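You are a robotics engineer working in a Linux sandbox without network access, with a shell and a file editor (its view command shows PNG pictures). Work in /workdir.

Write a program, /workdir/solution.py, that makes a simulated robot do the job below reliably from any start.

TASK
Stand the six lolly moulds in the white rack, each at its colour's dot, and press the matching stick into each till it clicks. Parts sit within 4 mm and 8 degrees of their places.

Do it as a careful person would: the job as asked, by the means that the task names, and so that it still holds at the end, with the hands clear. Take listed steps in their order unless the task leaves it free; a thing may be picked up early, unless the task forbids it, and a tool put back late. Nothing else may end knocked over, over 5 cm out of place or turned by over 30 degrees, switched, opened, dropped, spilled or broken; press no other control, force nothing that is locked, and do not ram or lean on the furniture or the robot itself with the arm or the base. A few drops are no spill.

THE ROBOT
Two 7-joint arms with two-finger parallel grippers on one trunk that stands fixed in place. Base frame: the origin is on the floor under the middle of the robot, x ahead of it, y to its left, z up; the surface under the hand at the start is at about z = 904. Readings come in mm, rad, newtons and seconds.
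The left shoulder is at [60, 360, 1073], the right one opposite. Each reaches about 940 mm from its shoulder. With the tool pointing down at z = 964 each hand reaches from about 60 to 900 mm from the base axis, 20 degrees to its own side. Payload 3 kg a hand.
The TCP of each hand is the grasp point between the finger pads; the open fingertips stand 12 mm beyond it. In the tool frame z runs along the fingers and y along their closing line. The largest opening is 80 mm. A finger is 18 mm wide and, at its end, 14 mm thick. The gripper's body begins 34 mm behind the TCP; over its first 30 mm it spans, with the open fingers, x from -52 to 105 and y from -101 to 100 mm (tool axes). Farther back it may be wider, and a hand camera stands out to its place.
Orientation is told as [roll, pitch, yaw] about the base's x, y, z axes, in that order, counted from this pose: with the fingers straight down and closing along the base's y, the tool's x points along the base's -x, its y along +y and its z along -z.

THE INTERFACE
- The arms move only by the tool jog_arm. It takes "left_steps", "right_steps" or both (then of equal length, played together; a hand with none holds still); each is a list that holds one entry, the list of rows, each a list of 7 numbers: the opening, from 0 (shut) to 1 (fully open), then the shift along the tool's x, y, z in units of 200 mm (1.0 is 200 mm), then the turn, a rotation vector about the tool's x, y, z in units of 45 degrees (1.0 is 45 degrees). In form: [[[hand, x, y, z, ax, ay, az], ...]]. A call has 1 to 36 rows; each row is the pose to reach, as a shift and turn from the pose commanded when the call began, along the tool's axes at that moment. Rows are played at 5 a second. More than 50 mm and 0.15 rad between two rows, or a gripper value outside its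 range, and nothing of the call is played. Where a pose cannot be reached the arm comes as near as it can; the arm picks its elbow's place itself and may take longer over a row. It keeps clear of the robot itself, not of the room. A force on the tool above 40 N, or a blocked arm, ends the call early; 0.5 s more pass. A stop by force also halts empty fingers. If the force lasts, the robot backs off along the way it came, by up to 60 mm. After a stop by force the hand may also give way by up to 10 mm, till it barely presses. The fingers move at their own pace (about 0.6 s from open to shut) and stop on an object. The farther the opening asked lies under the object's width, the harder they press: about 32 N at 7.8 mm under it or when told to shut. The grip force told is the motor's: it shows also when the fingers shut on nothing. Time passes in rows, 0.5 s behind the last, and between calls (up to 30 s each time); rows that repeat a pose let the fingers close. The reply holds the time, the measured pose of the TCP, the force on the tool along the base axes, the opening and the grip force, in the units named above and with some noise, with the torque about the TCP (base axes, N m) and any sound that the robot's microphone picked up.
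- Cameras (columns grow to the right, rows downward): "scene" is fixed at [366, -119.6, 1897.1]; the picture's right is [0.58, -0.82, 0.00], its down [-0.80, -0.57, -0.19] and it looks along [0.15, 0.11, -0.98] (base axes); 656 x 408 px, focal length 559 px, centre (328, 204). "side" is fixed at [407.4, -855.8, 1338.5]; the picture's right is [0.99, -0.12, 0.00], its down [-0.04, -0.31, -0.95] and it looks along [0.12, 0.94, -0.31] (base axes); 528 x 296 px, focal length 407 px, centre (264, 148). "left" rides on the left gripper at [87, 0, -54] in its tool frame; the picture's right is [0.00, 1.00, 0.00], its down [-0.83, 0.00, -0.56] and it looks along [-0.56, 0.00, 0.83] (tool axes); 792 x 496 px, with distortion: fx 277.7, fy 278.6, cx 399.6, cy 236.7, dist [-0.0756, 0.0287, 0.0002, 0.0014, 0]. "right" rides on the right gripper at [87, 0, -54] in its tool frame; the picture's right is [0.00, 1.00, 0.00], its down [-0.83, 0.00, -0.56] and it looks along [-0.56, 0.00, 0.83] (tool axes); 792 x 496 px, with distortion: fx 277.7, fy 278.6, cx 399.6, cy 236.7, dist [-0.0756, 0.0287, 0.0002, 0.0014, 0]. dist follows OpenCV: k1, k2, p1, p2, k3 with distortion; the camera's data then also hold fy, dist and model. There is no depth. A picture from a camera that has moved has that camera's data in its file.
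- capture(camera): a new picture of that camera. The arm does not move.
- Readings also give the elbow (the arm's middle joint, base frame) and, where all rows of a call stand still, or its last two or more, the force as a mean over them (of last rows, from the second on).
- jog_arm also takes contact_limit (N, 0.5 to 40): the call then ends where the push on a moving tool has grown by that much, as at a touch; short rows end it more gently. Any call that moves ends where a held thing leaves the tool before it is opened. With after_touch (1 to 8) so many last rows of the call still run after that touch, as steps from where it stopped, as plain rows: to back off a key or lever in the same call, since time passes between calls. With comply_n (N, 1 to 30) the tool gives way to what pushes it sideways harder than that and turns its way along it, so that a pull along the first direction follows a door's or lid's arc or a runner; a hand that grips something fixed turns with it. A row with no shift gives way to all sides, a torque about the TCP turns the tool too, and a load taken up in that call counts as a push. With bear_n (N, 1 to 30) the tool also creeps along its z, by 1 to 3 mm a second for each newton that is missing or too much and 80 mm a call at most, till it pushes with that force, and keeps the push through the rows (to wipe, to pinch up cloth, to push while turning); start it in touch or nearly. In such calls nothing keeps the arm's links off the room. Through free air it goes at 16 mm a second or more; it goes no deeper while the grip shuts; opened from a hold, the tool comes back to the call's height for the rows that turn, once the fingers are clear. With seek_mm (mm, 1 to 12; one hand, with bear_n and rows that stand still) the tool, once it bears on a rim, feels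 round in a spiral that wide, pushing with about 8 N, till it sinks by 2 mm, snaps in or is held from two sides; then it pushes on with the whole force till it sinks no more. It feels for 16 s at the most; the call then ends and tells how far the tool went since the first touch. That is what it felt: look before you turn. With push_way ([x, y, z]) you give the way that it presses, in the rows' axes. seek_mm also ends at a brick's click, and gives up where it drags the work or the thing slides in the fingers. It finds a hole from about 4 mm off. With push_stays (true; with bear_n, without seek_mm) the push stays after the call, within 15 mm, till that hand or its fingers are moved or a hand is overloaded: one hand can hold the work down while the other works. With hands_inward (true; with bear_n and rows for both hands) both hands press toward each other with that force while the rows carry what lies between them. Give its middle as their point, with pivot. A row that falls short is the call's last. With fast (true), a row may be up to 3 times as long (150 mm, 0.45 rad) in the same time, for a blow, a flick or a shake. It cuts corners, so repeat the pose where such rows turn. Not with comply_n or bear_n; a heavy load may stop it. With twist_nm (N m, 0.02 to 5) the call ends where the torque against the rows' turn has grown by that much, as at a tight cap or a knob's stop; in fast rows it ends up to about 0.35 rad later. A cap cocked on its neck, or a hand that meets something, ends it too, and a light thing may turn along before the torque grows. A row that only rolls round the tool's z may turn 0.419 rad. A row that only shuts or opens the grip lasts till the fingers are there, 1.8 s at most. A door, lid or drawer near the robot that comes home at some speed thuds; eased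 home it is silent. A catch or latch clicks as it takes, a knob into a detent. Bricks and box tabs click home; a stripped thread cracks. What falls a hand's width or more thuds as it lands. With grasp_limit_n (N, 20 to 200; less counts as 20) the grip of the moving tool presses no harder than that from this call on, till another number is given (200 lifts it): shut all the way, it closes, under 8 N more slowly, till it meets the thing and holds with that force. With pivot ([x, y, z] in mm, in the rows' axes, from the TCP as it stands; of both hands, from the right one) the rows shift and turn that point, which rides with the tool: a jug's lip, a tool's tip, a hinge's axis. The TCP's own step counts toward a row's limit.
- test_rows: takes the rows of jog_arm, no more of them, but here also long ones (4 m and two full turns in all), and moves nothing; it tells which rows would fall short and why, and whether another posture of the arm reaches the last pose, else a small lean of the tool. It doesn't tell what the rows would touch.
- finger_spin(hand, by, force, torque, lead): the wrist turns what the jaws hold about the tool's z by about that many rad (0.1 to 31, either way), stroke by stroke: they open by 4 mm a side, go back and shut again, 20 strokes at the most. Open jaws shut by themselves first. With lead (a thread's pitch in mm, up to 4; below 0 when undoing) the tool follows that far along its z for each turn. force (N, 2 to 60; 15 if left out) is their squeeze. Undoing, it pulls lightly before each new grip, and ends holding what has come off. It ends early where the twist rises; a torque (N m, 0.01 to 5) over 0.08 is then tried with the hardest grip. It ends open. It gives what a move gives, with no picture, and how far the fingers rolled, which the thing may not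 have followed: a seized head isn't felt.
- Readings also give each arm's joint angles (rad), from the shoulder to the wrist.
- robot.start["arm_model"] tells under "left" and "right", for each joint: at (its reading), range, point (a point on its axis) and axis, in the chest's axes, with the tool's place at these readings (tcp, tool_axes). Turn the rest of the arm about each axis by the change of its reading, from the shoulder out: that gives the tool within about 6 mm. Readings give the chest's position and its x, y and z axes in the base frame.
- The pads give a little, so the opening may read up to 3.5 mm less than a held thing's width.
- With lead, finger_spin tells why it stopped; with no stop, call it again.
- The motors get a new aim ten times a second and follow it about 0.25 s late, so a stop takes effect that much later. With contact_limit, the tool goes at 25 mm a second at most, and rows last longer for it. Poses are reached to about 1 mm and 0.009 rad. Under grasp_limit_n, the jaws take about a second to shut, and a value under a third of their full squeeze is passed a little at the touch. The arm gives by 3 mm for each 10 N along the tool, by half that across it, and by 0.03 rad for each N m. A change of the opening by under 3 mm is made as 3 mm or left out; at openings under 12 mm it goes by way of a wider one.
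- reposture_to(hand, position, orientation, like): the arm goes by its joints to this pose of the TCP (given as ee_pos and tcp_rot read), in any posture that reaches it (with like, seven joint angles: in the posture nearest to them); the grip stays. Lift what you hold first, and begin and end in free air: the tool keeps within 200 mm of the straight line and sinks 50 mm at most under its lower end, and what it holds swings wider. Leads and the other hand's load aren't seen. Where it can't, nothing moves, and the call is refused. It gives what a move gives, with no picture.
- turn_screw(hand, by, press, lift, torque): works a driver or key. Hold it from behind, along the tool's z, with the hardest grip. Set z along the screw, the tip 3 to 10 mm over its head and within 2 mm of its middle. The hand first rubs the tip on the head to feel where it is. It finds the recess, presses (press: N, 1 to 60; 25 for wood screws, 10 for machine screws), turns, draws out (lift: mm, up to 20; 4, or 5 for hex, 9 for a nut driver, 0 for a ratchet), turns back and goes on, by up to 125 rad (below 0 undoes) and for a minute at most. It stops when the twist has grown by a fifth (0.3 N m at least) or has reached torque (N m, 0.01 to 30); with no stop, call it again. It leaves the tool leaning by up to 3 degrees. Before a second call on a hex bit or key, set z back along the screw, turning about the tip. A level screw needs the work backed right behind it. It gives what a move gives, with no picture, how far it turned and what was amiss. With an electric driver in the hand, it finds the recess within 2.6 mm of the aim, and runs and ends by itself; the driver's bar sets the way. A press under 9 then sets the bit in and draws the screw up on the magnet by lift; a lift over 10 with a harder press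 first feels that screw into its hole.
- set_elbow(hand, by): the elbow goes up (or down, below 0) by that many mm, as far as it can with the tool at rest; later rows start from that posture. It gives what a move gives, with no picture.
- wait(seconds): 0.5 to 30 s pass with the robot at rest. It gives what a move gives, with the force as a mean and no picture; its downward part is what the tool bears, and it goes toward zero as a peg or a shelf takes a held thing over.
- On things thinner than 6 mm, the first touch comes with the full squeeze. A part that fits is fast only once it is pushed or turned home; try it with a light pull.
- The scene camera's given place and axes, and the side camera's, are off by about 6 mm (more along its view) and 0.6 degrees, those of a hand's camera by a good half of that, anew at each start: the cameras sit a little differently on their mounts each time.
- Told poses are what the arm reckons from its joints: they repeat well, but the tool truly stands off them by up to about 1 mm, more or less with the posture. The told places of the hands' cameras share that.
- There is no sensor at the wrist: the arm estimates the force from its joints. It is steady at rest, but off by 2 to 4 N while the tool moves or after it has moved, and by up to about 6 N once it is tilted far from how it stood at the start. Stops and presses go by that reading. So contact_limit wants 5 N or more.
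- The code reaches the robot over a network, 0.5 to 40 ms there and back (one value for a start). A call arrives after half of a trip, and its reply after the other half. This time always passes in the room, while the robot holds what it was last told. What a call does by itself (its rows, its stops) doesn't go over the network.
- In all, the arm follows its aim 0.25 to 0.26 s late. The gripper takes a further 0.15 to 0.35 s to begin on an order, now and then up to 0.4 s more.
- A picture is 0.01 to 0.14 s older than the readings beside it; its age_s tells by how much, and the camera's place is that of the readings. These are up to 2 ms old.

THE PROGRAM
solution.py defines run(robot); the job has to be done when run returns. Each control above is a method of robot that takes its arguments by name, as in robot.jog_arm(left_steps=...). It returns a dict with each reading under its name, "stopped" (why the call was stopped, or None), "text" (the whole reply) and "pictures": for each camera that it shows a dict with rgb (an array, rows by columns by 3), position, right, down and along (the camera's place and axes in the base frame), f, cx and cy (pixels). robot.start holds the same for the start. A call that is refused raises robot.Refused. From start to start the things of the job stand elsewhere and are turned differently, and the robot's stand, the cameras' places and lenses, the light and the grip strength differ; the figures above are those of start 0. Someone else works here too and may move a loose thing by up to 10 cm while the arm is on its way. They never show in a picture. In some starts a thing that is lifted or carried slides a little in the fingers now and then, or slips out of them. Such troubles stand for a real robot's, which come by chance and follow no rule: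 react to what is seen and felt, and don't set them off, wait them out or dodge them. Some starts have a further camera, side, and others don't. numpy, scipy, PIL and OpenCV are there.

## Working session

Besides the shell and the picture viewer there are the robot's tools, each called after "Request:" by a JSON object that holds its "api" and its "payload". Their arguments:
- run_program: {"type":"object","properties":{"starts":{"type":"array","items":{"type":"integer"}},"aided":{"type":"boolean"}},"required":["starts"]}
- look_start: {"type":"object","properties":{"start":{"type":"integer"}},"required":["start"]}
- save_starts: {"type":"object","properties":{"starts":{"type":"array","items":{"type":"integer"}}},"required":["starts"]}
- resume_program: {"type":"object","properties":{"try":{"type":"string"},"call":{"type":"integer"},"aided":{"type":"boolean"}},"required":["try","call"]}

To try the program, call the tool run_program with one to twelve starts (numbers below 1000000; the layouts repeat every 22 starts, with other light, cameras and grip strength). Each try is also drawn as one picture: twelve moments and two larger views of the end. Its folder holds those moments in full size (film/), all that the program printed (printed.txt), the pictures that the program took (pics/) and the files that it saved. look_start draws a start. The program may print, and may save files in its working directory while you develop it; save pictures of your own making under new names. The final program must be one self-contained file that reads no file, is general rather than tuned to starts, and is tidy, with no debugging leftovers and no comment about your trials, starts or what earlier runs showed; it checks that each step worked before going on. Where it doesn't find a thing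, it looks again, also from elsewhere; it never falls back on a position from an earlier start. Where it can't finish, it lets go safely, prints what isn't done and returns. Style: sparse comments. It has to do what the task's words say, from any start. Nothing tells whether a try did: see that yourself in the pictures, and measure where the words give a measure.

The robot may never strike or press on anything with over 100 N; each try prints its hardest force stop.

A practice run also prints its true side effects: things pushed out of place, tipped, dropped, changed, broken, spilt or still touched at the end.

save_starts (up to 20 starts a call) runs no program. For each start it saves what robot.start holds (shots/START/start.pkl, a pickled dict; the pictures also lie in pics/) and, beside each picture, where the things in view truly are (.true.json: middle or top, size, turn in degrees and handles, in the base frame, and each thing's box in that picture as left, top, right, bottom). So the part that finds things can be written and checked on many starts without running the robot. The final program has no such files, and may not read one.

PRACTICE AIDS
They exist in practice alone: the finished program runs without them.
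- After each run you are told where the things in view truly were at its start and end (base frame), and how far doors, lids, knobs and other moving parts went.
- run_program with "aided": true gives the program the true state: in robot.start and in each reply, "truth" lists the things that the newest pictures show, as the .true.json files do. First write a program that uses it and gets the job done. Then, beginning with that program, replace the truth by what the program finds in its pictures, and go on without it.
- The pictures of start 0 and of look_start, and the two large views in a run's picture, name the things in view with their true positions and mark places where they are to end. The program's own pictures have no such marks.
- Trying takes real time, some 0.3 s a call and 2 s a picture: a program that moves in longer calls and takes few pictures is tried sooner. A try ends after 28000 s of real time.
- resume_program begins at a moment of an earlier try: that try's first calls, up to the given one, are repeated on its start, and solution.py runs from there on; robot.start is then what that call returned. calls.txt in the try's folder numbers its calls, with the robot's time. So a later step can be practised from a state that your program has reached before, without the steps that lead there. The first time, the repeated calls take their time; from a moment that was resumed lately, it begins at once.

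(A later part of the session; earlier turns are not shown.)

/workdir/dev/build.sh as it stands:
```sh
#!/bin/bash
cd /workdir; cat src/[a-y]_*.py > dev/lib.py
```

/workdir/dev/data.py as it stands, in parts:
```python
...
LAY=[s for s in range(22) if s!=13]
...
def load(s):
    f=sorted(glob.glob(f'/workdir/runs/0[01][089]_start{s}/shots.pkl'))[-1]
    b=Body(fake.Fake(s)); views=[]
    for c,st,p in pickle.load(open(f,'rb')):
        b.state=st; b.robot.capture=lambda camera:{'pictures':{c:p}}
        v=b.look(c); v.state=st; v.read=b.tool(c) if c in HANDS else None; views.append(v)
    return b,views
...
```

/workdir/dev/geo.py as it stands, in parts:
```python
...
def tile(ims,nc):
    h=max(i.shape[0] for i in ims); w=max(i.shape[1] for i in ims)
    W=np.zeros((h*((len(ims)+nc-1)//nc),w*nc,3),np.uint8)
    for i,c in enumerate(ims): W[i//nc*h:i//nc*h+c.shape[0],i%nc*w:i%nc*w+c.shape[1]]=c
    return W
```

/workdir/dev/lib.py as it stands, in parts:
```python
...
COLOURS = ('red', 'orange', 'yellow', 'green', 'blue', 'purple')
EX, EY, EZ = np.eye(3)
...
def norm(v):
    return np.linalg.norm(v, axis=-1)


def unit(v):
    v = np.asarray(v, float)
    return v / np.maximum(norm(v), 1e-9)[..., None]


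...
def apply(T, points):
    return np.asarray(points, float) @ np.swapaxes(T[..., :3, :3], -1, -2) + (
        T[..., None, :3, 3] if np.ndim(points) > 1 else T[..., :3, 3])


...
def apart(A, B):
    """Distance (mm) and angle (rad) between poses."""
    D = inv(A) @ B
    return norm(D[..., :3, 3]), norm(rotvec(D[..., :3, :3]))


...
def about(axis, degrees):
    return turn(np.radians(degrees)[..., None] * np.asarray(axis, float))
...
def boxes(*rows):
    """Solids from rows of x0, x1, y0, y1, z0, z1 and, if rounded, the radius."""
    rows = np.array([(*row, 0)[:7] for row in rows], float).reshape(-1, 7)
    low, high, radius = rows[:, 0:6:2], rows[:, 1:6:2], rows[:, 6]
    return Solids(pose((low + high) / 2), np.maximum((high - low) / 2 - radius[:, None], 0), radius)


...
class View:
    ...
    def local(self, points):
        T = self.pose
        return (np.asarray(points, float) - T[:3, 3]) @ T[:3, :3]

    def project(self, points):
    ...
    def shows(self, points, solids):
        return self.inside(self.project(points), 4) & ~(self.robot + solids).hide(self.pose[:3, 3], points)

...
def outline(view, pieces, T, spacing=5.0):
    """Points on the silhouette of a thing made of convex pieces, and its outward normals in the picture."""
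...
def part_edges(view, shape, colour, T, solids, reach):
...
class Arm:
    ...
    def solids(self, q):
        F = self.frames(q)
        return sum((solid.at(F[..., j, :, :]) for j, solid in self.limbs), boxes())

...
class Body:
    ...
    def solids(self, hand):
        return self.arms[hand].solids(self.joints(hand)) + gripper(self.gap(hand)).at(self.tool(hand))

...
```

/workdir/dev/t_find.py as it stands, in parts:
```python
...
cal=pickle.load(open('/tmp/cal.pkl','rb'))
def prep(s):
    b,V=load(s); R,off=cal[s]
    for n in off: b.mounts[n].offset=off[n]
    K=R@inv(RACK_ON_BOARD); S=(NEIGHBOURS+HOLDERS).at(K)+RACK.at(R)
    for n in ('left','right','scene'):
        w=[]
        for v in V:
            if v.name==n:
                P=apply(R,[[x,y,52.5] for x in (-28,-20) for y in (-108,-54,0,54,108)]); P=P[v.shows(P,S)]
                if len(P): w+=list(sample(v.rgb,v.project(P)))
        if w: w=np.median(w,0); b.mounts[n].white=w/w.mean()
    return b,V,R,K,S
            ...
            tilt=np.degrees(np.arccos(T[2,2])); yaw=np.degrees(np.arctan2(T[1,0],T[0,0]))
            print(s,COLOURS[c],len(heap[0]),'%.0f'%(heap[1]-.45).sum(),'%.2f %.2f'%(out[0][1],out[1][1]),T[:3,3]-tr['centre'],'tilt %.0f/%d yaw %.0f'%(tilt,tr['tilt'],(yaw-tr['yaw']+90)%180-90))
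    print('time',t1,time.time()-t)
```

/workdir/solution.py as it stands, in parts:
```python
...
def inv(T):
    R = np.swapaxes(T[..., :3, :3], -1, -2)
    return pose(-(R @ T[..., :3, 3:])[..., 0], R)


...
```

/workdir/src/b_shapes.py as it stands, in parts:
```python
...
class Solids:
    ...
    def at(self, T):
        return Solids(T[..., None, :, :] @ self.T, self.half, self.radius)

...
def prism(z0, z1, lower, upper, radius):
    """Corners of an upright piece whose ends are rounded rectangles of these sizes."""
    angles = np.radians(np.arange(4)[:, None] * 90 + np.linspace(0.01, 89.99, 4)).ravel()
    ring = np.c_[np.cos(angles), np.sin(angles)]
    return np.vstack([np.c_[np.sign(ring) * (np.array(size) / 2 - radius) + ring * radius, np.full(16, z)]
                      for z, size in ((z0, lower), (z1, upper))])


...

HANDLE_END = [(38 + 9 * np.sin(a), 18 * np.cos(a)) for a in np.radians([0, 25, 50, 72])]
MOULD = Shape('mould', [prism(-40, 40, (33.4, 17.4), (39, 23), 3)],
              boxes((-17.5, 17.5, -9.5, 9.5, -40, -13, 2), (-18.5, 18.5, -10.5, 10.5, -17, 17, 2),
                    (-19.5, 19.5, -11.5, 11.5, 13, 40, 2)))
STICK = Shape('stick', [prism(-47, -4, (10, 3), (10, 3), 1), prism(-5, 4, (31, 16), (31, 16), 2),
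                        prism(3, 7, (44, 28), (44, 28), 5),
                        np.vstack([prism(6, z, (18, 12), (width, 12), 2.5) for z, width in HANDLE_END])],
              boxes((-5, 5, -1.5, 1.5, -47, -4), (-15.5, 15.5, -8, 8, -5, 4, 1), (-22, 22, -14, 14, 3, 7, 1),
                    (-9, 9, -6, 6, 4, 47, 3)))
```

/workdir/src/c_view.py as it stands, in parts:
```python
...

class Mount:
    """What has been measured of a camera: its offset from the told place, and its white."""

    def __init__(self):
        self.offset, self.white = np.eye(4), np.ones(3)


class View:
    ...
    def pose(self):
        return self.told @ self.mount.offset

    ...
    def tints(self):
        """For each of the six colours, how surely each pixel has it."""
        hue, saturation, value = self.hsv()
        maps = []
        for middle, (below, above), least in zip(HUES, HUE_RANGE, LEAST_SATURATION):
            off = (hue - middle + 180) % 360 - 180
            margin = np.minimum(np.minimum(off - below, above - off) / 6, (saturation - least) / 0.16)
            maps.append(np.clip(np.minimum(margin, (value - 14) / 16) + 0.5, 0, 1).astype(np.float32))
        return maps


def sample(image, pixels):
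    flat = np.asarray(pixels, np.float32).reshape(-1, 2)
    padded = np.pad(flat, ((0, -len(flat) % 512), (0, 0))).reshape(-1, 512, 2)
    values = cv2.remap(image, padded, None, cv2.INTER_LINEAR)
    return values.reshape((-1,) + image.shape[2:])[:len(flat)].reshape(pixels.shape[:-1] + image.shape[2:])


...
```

View /workdir/v/a.png

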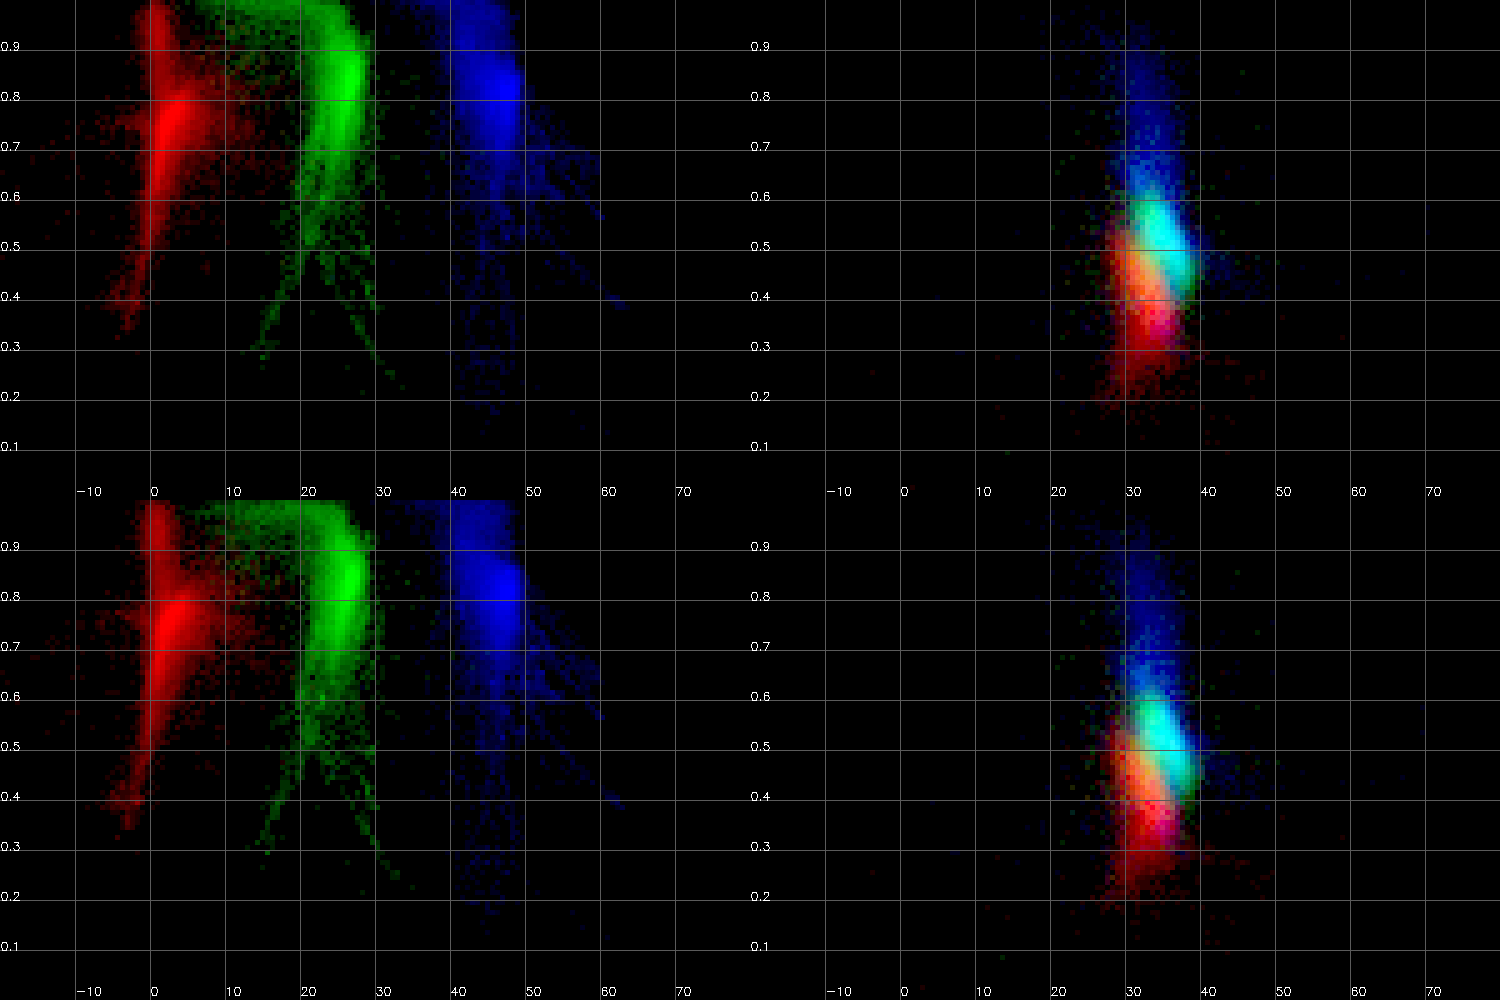

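```bash
cd /workdir; python3 - <<'E'
s=open('src/c_view.py').read()
old=s[s.index('HUES = '):s.index('class Mount')]
new='''# Where each colour lies in hue (degrees) and saturation (percent); gloss pales a colour and shade deepens it.
TINT_AREAS = (((-14, 34), (6, 34), (12, 75), (7, 120), (-14, 120)),
              ((9, 35), (22, 35), (25, 50), (29.5, 68), (33, 120), (8, 120), (13, 75)),
              ((44, 30), (68, 30), (68, 120), (33, 120), (39, 68), (41.5, 50)),
              ((85, 34), (145, 34), (145, 120), (85, 120)),
              ((196, 32), (236, 32), (236, 120), (196, 120)),
              ((247, 26), (309, 26), (309, 120), (247, 120)))
TINT_TABLES = [cv2.GaussianBlur(cv2.fillPoly(np.zeros((121, 720), np.float32),
                                             [np.int32((np.array(area) + (30, 0)) * (2, 1))], 1), (0, 0), 2.5, None, 4)
               for area in TINT_AREAS]


'''
s=s.replace(old,new)
old=s[s.index("        maps = []"):s.index('def sample')]
new='''        column, line, lit = (hue + 30) % 360 * 2, saturation * 100, np.clip((value - 6) / 16, 0, 1)
        return [cv2.remap(table, column, line, cv2.INTER_LINEAR) * lit for table in TINT_TABLES]


'''
s=s.replace(old,new)
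open('src/c_view.py','w').write(s)
E
cat > dev/t_findall.sh <<'E'
cd /workdir; bash dev/build.sh; export OMP_NUM_THREADS=1 OPENBLAS_NUM_THREADS=1
python3 dev/t_find.py 1 2 3 4 5 6 7 8 9 11 > /tmp/f1.txt & python3 dev/t_find.py 12 14 15 16 17 18 19 20 21 0 10 > /tmp/f2.txt; wait
cat /tmp/f1.txt /tmp/f2.txt | python3 -c "
import sys,re
import numpy as np
good=[];n=0
for l in sys.stdin:
    if l.startswith('time'): continue
    m=re.match(r'(\d+) (\w+) (\d+) (\d+) ([\d.]+) ([\d.]+) \[(.*)\] tilt (\d+)/(\d+) ang (-?\d+)',l)
    a,b=float(m[5]),float(m[6]); d=np.array(m[7].split(),float); 
    ok=np.linalg.norm(d)<2.6 and abs(int(m[8])-int(m[9]))<=3 and abs(int(m[10]))<=6
    if ok: good.append((max(a,b),min(a,b),a>b,*d))
    elif max(a,b)>0.42 or np.linalg.norm(d)<25: print(l,end='')
g=np.array(good); print(len(g),np.sort(g[:,0])[:12],np.sort(g[:,1])[-8:]); 
for k in (0,1): print(g[g[:,2]==k][:,3:].mean(0),g[g[:,2]==k][:,3:].std(0),np.median(g[g[:,2]==k][:,0]))
"; grep time /tmp/f1.txt | head -2
E
python3 - <<'E'
s=open('/workdir/dev/t_find.py').read()
s=s.replace("'tilt %.0f/%d yaw %.0f'%(tilt,tr['tilt'],(yaw-tr['yaw']+90)%180-90))","'tilt %.0f/%d ang %.0f'%(tilt,tr['tilt'],np.degrees(min(apart(T,POSES[s,('mould','stick')[k],COLOURS[c]]@pose(R=R_))[1] for R_ in (np.eye(3),about(EZ,180))))))")
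s=s.replace("def prep(s)","POSES=pickle.load(open('/workdir/dev/poses.pkl','rb'))\ndef prep(s)")
open('/workdir/dev/t_find.py','w').write(s)
E
bash dev/t_findall.sh
```

```text
1 orange 98 20 0.70 0.18 [ -6.8 213.4  41.3] tilt 0/88 ang 118
1 purple 1550 480 0.54 0.29 [ 2.2  0.1 -0.5] tilt 4/0 ang 4
4 red 890 245 0.24 0.62 [ 0.3 -0.6 -0. ] tilt 103/102 ang 7
4 orange 732 210 0.27 0.28 [-3.5  0.2 -7. ] tilt 24/102 ang 119
4 purple 1412 426 0.59 0.30 [ 2.8  1.  -1.1] tilt 4/0 ang 4
7 red 336 53 0.37 0.46 [579.4 109.6  38.8] tilt 84/102 ang 154
7 yellow 3300 1103 0.56 0.22 [-0.2 -0.8  2. ] tilt 24/26 ang 28
9 orange 2450 770 0.75 0.19 [ 2.2 -1.7 -0.3] tilt 88/88 ang 3
9 yellow 115 22 0.65 0.20 [ -38.5 -216.5    1.6] tilt 0/0 ang 2
9 green 1492 507 0.54 0.27 [ 3.1 -1.5 -0.7] tilt 4/0 ang 5
9 green 501 145 0.14 0.52 [ 1.5 -2.   1.1] tilt 112/111 ang 1
14 green 1479 481 0.50 0.25 [ 1.7  1.  -2.3] tilt 4/0 ang 4
16 orange 555 103 0.47 0.24 [-217.2   57.7  -18.2] tilt 97/0 ang 112
18 orange 1716 600 0.64 0.26 [-0.2 -0.1 -3.6] tilt 1/0 ang 1
19 orange 2375 827 0.68 0.22 [ 1.  -0.9  0.2] tilt 89/88 ang 46
19 orange 186 36 0.74 0.27 [-42.3 233.9  40.3] tilt 1/88 ang 101
20 green 1609 515 0.55 0.29 [ 1.8 -0.7 -0.6] tilt 4/0 ang 4
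0 orange 319 48 0.43 0.26 [-142.    95.7  -14.4] tilt 81/0 ang 82
10 red 680 104 0.34 0.51 [371.9  93.7   4.9] tilt 134/0 ang 134
240 [0.39 0.55 0.57 0.57 0.57 0.59 0.59 0.6  0.6  0.61 0.61 0.61] [0.38 0.38 0.38 0.39 0.39 0.4  0.4  0.41]
[-0.10081301 -0.11463415  0.35121951] [0.50806439 0.73481184 0.59446852] 0.78
[ 0.59401709 -0.00512821 -0.48974359] [0.56979387 0.58701711 0.67550356] 0.73
time 2.0906789302825928 8.74680233001709
time 1.8839318752288818 8.933098316192627
```

```bash
cd /workdir; cat > dev/t_bias.py <<'E'
import sys; sys.path.insert(0,'/workdir/dev')
from t_find import *
import collections
np.set_printoptions(precision=2)
A=collections.defaultdict(list)
for s in LAY[::1]:
    b,V,R,K,S=prep(s)
    parts={k[1:]:T for k,T in POSES.items() if k[0]==s}
    sol={k:(MOULD if k[0]=='mould' else STICK).solids.at(T) for k,T in parts.items()}
    for k,T in parts.items():
        sh=MOULD if k[0]=='mould' else STICK
        hid=S+sum((x for j,x in sol.items() if j!=k),boxes())
        for v in V:
            if v.name=='scene' or norm(v.local(T[:3,3]))>260: continue
            e=part_edges(v,sh,COLOURS.index(k[1]),T,hid,2)
            if not e: continue
            p=apply(inv(T),e.points); n=unit(e.slopes)@T[:3,:3]; mm=e.offsets/norm(e.slopes)
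            ok=(e.weights>.7)&(np.abs(mm)<3)
            A[k[0]].append(np.c_[p,n,mm][ok])
pickle.dump(dict(A),open('/tmp/bias.pkl','wb'))
E
python3 dev/t_bias.py; cat > dev/t_bias2.py <<'E'
import pickle,numpy as np
np.set_printoptions(precision=2,suppress=True,linewidth=200)
A=pickle.load(open('/tmp/bias.pkl','rb'))
for kind,zs in (('mould',[-41,-39.5,-30,-15,0,15,30,36,39.5,41]),('stick',[-48,-46.5,-30,-8,-4.5,2.5,3.5,6.5,7.5,20,37,42,45,48])):
    X=np.vstack(A[kind]); p,n,m=X[:,:3],X[:,3:6],X[:,6]; print(kind,len(X))
    for a,b in zip(zs,zs[1:]):
        sel=(p[:,2]>=a)&(p[:,2]<b); out=[]
        for name,c in (('x',np.abs(n[:,0])>.9),('y',np.abs(n[:,1])>.9),('xy',(np.abs(n[:,0])>.5)&(np.abs(n[:,1])>.5)),('z',np.abs(n[:,2])>.85),('xz',(np.abs(n[:,0])>.5)&(np.abs(n[:,2])>.5)),('yz',(np.abs(n[:,1])>.5)&(np.abs(n[:,2])>.5))):
            c=c&sel; out.append('%s %5.2f(%4d)'%(name,np.median(m[c]),c.sum()) if c.sum()>15 else ' '*(12+len(name)))
        print('%5.1f %5.1f'%(a,b),*out)
E
python3 dev/t_bias2.py
```

```text
mould 6308
-41.0 -39.5 x -0.27(  57) y -0.06( 127)                z -0.32(  36)                              
-39.5 -30.0 x -0.26(  41) y -0.12(  33)                                                           
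-30.0 -15.0 x -0.45( 116) y -0.37(  81) xy -0.53( 101)                                            
-15.0   0.0 x -1.07( 270) y -0.27(  98) xy -0.75( 254)                                            
  0.0  15.0 x -0.57( 310) y -0.26( 100) xy -0.55( 255)                                            
 15.0  30.0 x -0.33( 297) y -0.08(  92) xy -0.32( 263)                                            
 30.0  36.0 x -0.22( 105) y -0.10(  29) xy -0.35( 103)                                            
 36.0  39.5 x -0.15(  70) y -0.06(  17) xy -0.27(  68)                                            
 39.5  41.0 x -0.14( 737) y -0.15( 569) xy -0.67( 163)               xz -0.43( 347) yz -0.52(1256)
stick 3280
-48.0 -46.5                                            z -0.31(  55)                              
-46.5 -30.0 x  0.31( 178)                                                                         
-30.0  -8.0 x  0.41( 245)                                                                         
 -8.0  -4.5 x -0.32(  25)                              z -1.34(  64)                              
 -4.5   2.5 x -0.78(  22)                                                                         
  2.5   3.5 x -0.11( 103) y -0.42( 194) xy -1.21(  20) z -0.61(  36)                              
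  3.5   6.5 x -0.53(  37)                                                                         
  6.5   7.5 x -0.04( 691) y  0.12( 442) xy -0.31( 141) z  0.34( 124) xz  0.45(  23) yz  0.95(  16)
  7.5  20.0 x -0.46(  84)                                                                         
 20.0  37.0 x  0.01( 176)                                                                         
 37.0  42.0 x  0.67(  90) y  0.33(  24) xy  0.28(  49)               xz  1.36(  30)               
 42.0  45.0               y  0.10(  80) xy  0.38(  20)               xz  0.74(  49)               
 45.0  48.0               y -0.19(  91)                z -0.14(  28)                              
```

```bash
cd /workdir; cat > dev/t_show2.py <<'E'
import sys; sys.path.insert(0,'/workdir/dev')
from t_find import *
def crop(v,T,shape,size=420,mm=55):
    c=v.project(T[:3,3]); rr=mm*v.focal[0]/v.local(T[:3,3])[2]; k=size/2/rr
    M=np.array([[k,0,-(c[0]-rr)*k],[0,k,-(c[1]-rr)*k]])
    im=cv2.warpAffine(np.ascontiguousarray(v.rgb[...,::-1]),M,(size,size),flags=cv2.INTER_CUBIC)
    p,_=outline(v,shape.pieces,T,3)
    for q in v.project(p): cv2.circle(im,tuple(np.round(M[:,:2]@q+M[:,2]).astype(int)),1,(255,255,255),-1)
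    return im
if __name__=='__main__':
  ims=[]
  for a in sys.argv[1:]:
    s,kind,col=a.split(','); s=int(s); b,V,R,K,S=prep(s); T=POSES[s,kind,col]; sh=MOULD if kind=='mould' else STICK
    W=[v for v in V if v.shows(apply(T,sh.corners),S).mean()>.7]
    W.sort(key=lambda v:v.local(T[:3,3])[2]/v.focal[0])
    ims+=[crop(v,T,sh) for v in W[:2]]
  cv2.imwrite('v/a.png',tile(ims,4))
E
python3 dev/t_show2.py 12,mould,orange 8,mould,red 0,mould,yellow 17,stick,green
```

```text
(no output)
```

View /workdir/v/a.png

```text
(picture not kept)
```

```bash
cd /workdir; python3 - <<'E'
s=open('src/b_shapes.py').read()
s=s.replace("HANDLE_END = [(38 + 9 * np.sin(a), 18 * np.cos(a)) for a in np.radians([0, 25, 50, 72])]","HANDLE_END = [(40 + 7 * np.sin(a), 4 + 14 * np.cos(a)) for a in np.radians([0, 30, 60, 90])]")
s=s.replace("prism(-40, 40, (33.4, 17.4), (39, 23), 3)","prism(-39.8, 39.7, (32.8, 17), (38.7, 22.7), 3)")
s=s.replace("prism(-47, -4, (10, 3), (10, 3), 1), prism(-5, 4, (31, 16), (31, 16), 2),","prism(-46.8, -3, (10.6, 3), (10.6, 3), 1), prism(-3.8, 4, (30.4, 15.6), (30.4, 15.6), 2),")
s=s.replace("prism(3, 7, (44, 28), (44, 28), 5)","prism(3.5, 7.3, (43.8, 27.8), (43.8, 27.8), 5)")
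s=s.replace("(width, 12), 2.5)","(width, 12), 2)")
open('src/b_shapes.py','w').write(s)
E
bash dev/build.sh; python3 dev/t_bias.py; python3 dev/t_bias2.py; sed -n 1,200p dev/base0.py | head -5; cat runs/005_start10/printed.txt | head -60
```

```text
mould 6247
-41.0 -39.5 x  0.13(  57) y  0.10( 118)                z -0.01(  35)                              
-39.5 -30.0 x -0.11(  39) y  0.05(  34) xy  0.28(  18)                                            
-30.0 -15.0 x -0.30( 117) y -0.10(  76) xy -0.38( 107)                                            
-15.0   0.0 x -0.73( 274) y -0.06( 101) xy -0.49( 241)                                            
  0.0  15.0 x -0.36( 306) y  0.04( 105) xy -0.28( 264)                                            
 15.0  30.0 x -0.15( 286) y -0.07(  84) xy -0.10( 263)                                            
 30.0  36.0 x -0.08( 111) y  0.08(  37) xy -0.08( 107)                                            
 36.0  39.5 x  0.01(  64)               xy -0.05(  59)                                            
 39.5  41.0 x -0.03( 745) y  0.10( 557) xy -0.33( 174)               xz -0.19( 354) yz -0.23(1249)
stick 4049
-48.0 -46.5                                            z -0.20(  61)                              
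-46.5 -30.0 x  0.04( 174)                                                                         
-30.0  -8.0 x  0.20( 246)                                                                         
 -8.0  -4.5 x  0.35(  25)                                                                         
 -4.5   2.5 x -0.60(  40)                              z -0.60(  82)                              
  2.5   3.5                                                                                       
  3.5   6.5 x -0.30( 316) y -0.30( 703) xy -0.80(  67) z -0.21(  30)                              
  6.5   7.5 x -0.00( 690) y  0.11( 403) xy -0.23( 135) z  0.05( 125) xz  0.46(  21)               
  7.5  20.0 x -0.52(  83)                                                                         
 20.0  37.0 x -0.02( 175)                                                                         
 37.0  42.0 x  0.29(  56)               xy -0.12(  20)                                            
 42.0  45.0 x  0.37(  86) y -0.15(  53) xy -0.27(  34)               xz  0.19(  53)               
 45.0  48.0               y -0.34( 137)                z -0.70(  33) xz -0.03(  22) yz -0.23(  22)
import numpy as np, pickle, time
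from scipy.spatial.transform import Rotation as Rot
R0=np.diag([-1.,1,-1])
def rpy2R(r): return Rot.from_euler('xyz',r).as_matrix()@R0
def ori(yaw=0,pitch=0,roll=0): return rpy2R(np.radians([roll,pitch,yaw]))
move left [ 420  330 1200] err [0.  0.5 0.2] [-0.002  0.     0.   ] None [] 5.06 2.2
move right [ 600  -95 1060] err [0.3 0.  0.3] [ 0.002 -0.002  0.002] None [] 4.11 4.4
snap right 2.06 None
move right [ 680  -95 1060] err [ 0.2 -0.3 -1.5] [-0.004  0.002 -0.005] None [] 3.75 6.1
snap right 2.3 None
move right [ 640 -190 1060] err [ 0.  -0.2  0.6] [0.001 0.    0.002] None [] 3.47 8.1
snap right 1.58 None
move right [ 640  -95 1070] err [-0.1 -0.3 -0.6] [ 0.001 -0.002 -0.003] None [] 5.29 11.1
snap right 1.96 None
move right [ 640  -95 1100] err [0.2 0.1 0.4] [ 0.    -0.002  0.005] None [] 3.37 13.8
snap right 2.2 None
move right [ 630 -120 1070] err [ 0.1 -0.1  0.6] [ 0.001  0.007 -0.004] None [] 6.68 17.2
snap right 2.49 None
move right [ 763  -68 1050] err [-0.1  0.7 -0.2] [-0.002 -0.004  0.005] None [] 3.02 18.9
move right [763 -68 984] err [ 0.  -0.1  0.5] [ 0.    -0.002  0.   ] None [] 3.69 20.2
move right [763 -68 984] err [ 0.2  0.1 -0.7] [0. 0. 0.] None [] 8.21 22.2
move right [ 763  -68 1060] err [-0.4  0.1 -0.1] [0. 0. 0.] None [] 6.03 23.7
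lift [762.6, -67.9, 1059.9] [0.8, 1.0, 0.3] 21.8 40.3 [] [([763.0, -68.0, 1031.0], -90.0, 0)] {}
move right [ 654 -176 1055] err [-0.6  0.   0.2] [-0.002 -0.    -0.   ] None [] 6.15 25.4
move right [ 654 -176  996] err [0.1 0.  0.4] [0.002 0.    0.   ] None [] 9.21 28.5
move right [ 654 -176  985] err [0.6 0.4 5.2] [-0.002 -0.    -0.   ] None [] 6.66 30.4
down [654.6, -175.6, 990.2] [-1.2, -1.6, 10.1] 21.8 40.9 [] [([654.0, -176.0, 961.0], -90.0, 0)] {}
move right [ 654.6 -175.6  990.2] err [0.  0.1 0.1] [0.002 0.    0.   ] None [] 4.83 32.8
open [654.6, -175.5, 990.3] [0.5, -0.5, 0.9] 35.7 0.1 [] [([654.0, -176.0, 961.0], -90.0, 0)] {}
move right [ 654 -176 1060] err [-0.5 -0.6 -5.4] [0. 0. 0.] None [] 2.71 33.9
snap right 1.7 None
move right [ 534 -122 1060] err [-0.3  0.4  1.1] [-0.    -0.    -0.002] None [] 3.4 35.5
move right [ 534 -122  992] err [ 0.4  0.  -0.7] [-0.     0.002 -0.   ] None [] 3.16 36.8
move right [ 534 -122  992] err [0.4 0.1 0.5] [0. 0. 0.] None [] 8.59 38.8
grip [534.4, -121.9, 992.5] [-0.5, 2.3, 1.3] 11.3 41.3 [] [([534.0, -122.0, 965.0], -90.0, 0)] {}
move right [ 534 -122  996] err [ 0.3  0.1 -0.2] [0. 0. 0.] None [] 4.4 39.9
lift [534.3, -121.9, 995.8] [0.1, 2.9, 1.0] 11.3 40.7 [] [([534.0, -122.0, 968.0], -90.0, 0)] {}
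move right [ 534 -122 1005] err [-0.7  0.1 -0.2] [0. 0. 0.] None [] 4.28 41.4
lift [533.3, -121.9, 1004.8] [0.6, 2.2, 0.7] 11.3 41.8 [] [([533.0, -122.0, 977.0], -90.0, 0)] {}
move right [ 534 -122 1030] err [-0.5  0.   0.2] [ 0.    -0.     0.002] None [] 4.71 42.6
lift [533.5, -122.0, 1030.2] [-0.3, 1.0, -0.8] 11.3 41.7 [] [([533.0, -122.0, 1003.0], -90.0, 0)] {}
move right [ 534 -122 1110] err [0.5 0.3 0.2] [-0.     0.002 -0.   ] None [] 5.01 44.1
lift [534.5, -121.7, 1110.2] [-0.1, 0.9, -0.4] 11.3 41.4 [] [([534.0, -122.0, 1083.0], -90.0, 0)] {}
snap right 2.17 None
move right [ 654 -176 1105] err [ 0.  -1.4 -0.5] [ 0.    -0.002 -0.002] None [] 4.99 45.7
snap right 2.02 None
move right [ 654 -176 1042] err [0.2 0.5 4.6] [ 0.    -0.002  0.   ] stopped in row 3 (right hand): the force on the tool changed by as much as was asked; the commanded pose now lies on the row's line, as far along as the tool got [] 12.4 49.1
in [654.2, -175.5, 1046.6] [-1.1, 1.6, 0.5] 11.3 41.6 ["stopped in row 3 (right hand): the force on the tool changed by as much as was asked; the commanded pose now lies on the row's line, as far along as the tool got"] [([654.0, -176.0, 1019.0], -90.0, 0)] {}
snap right 2.18 None
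move right [ 654 -176 1020] err [ 0.4  0.6 26.2] [ 0.    -0.001  0.   ] stopped in row 4 (right hand): the force on the tool changed by as much as was asked; the commanded pose now lies on the row's line, as far along as the tool got [] 4.05 50.4
touch [654.4, -175.4, 1046.2] [-0.6, 1.3, 0.5] 11.3 41.4 ["stopped in row 4 (right hand): the force on the tool changed by as much as was asked; the commanded pose now lies on the row's line, as far along as the tool got"] [([654.0, -176.0, 1019.0], -90.0, 0)] {}
snap right 1.49 None
move right [ 654.4 -175.4 1030.2] err [0.2 0.2 3.2] [ 0.002 -0.002  0.   ] None [] 13.12 53.4
press [654.6, -175.2, 1033.4] [-1.1, 0.8, 6.9] 11.6 40.6 [] [([654.0, -175.0, 1006.0], -90.0, 0)] {}
snap right 1.84 None
move right [ 654.6 -175.2 1035.4] err [-0.8 -0.7 -3.4] [0. 0. 0.] None [] 3.87 55.0
open [653.8, -175.9, 1032.0] [-1.4, 1.5, -0.3] 28.4 0.1 [] [([654.0, -175.0, 1006.0], -90.0, 1)] {}
move right [ 654 -176 1100] err [0.  0.7 0.4] [0. 0. 0.] None [] 3.14 56.1
up [654.0, -175.3, 1100.4] [-0.1, 1.0, -0.2] 28.4 0.0 [] [([654.0, -175.0, 1006.0], -90.0, 1)] {}
snap right 1.86 None
move right [ 480 -100 1100] err [ 0.5 -0.4  0.2] [-0.002  0.002  0.002] None [] 4.25 59.5
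move right [400 -93 990] err [0.  0.2 0.5] [-0.002  0.002  0.002] None [] 2.4 61.0
snap right 2.16 None
move right [350 -93 980] err [-0.4  0.2 -1. ] [-0.    -0.002 -0.004] None [] 1.95 62.2
snap right 1.55 None
```

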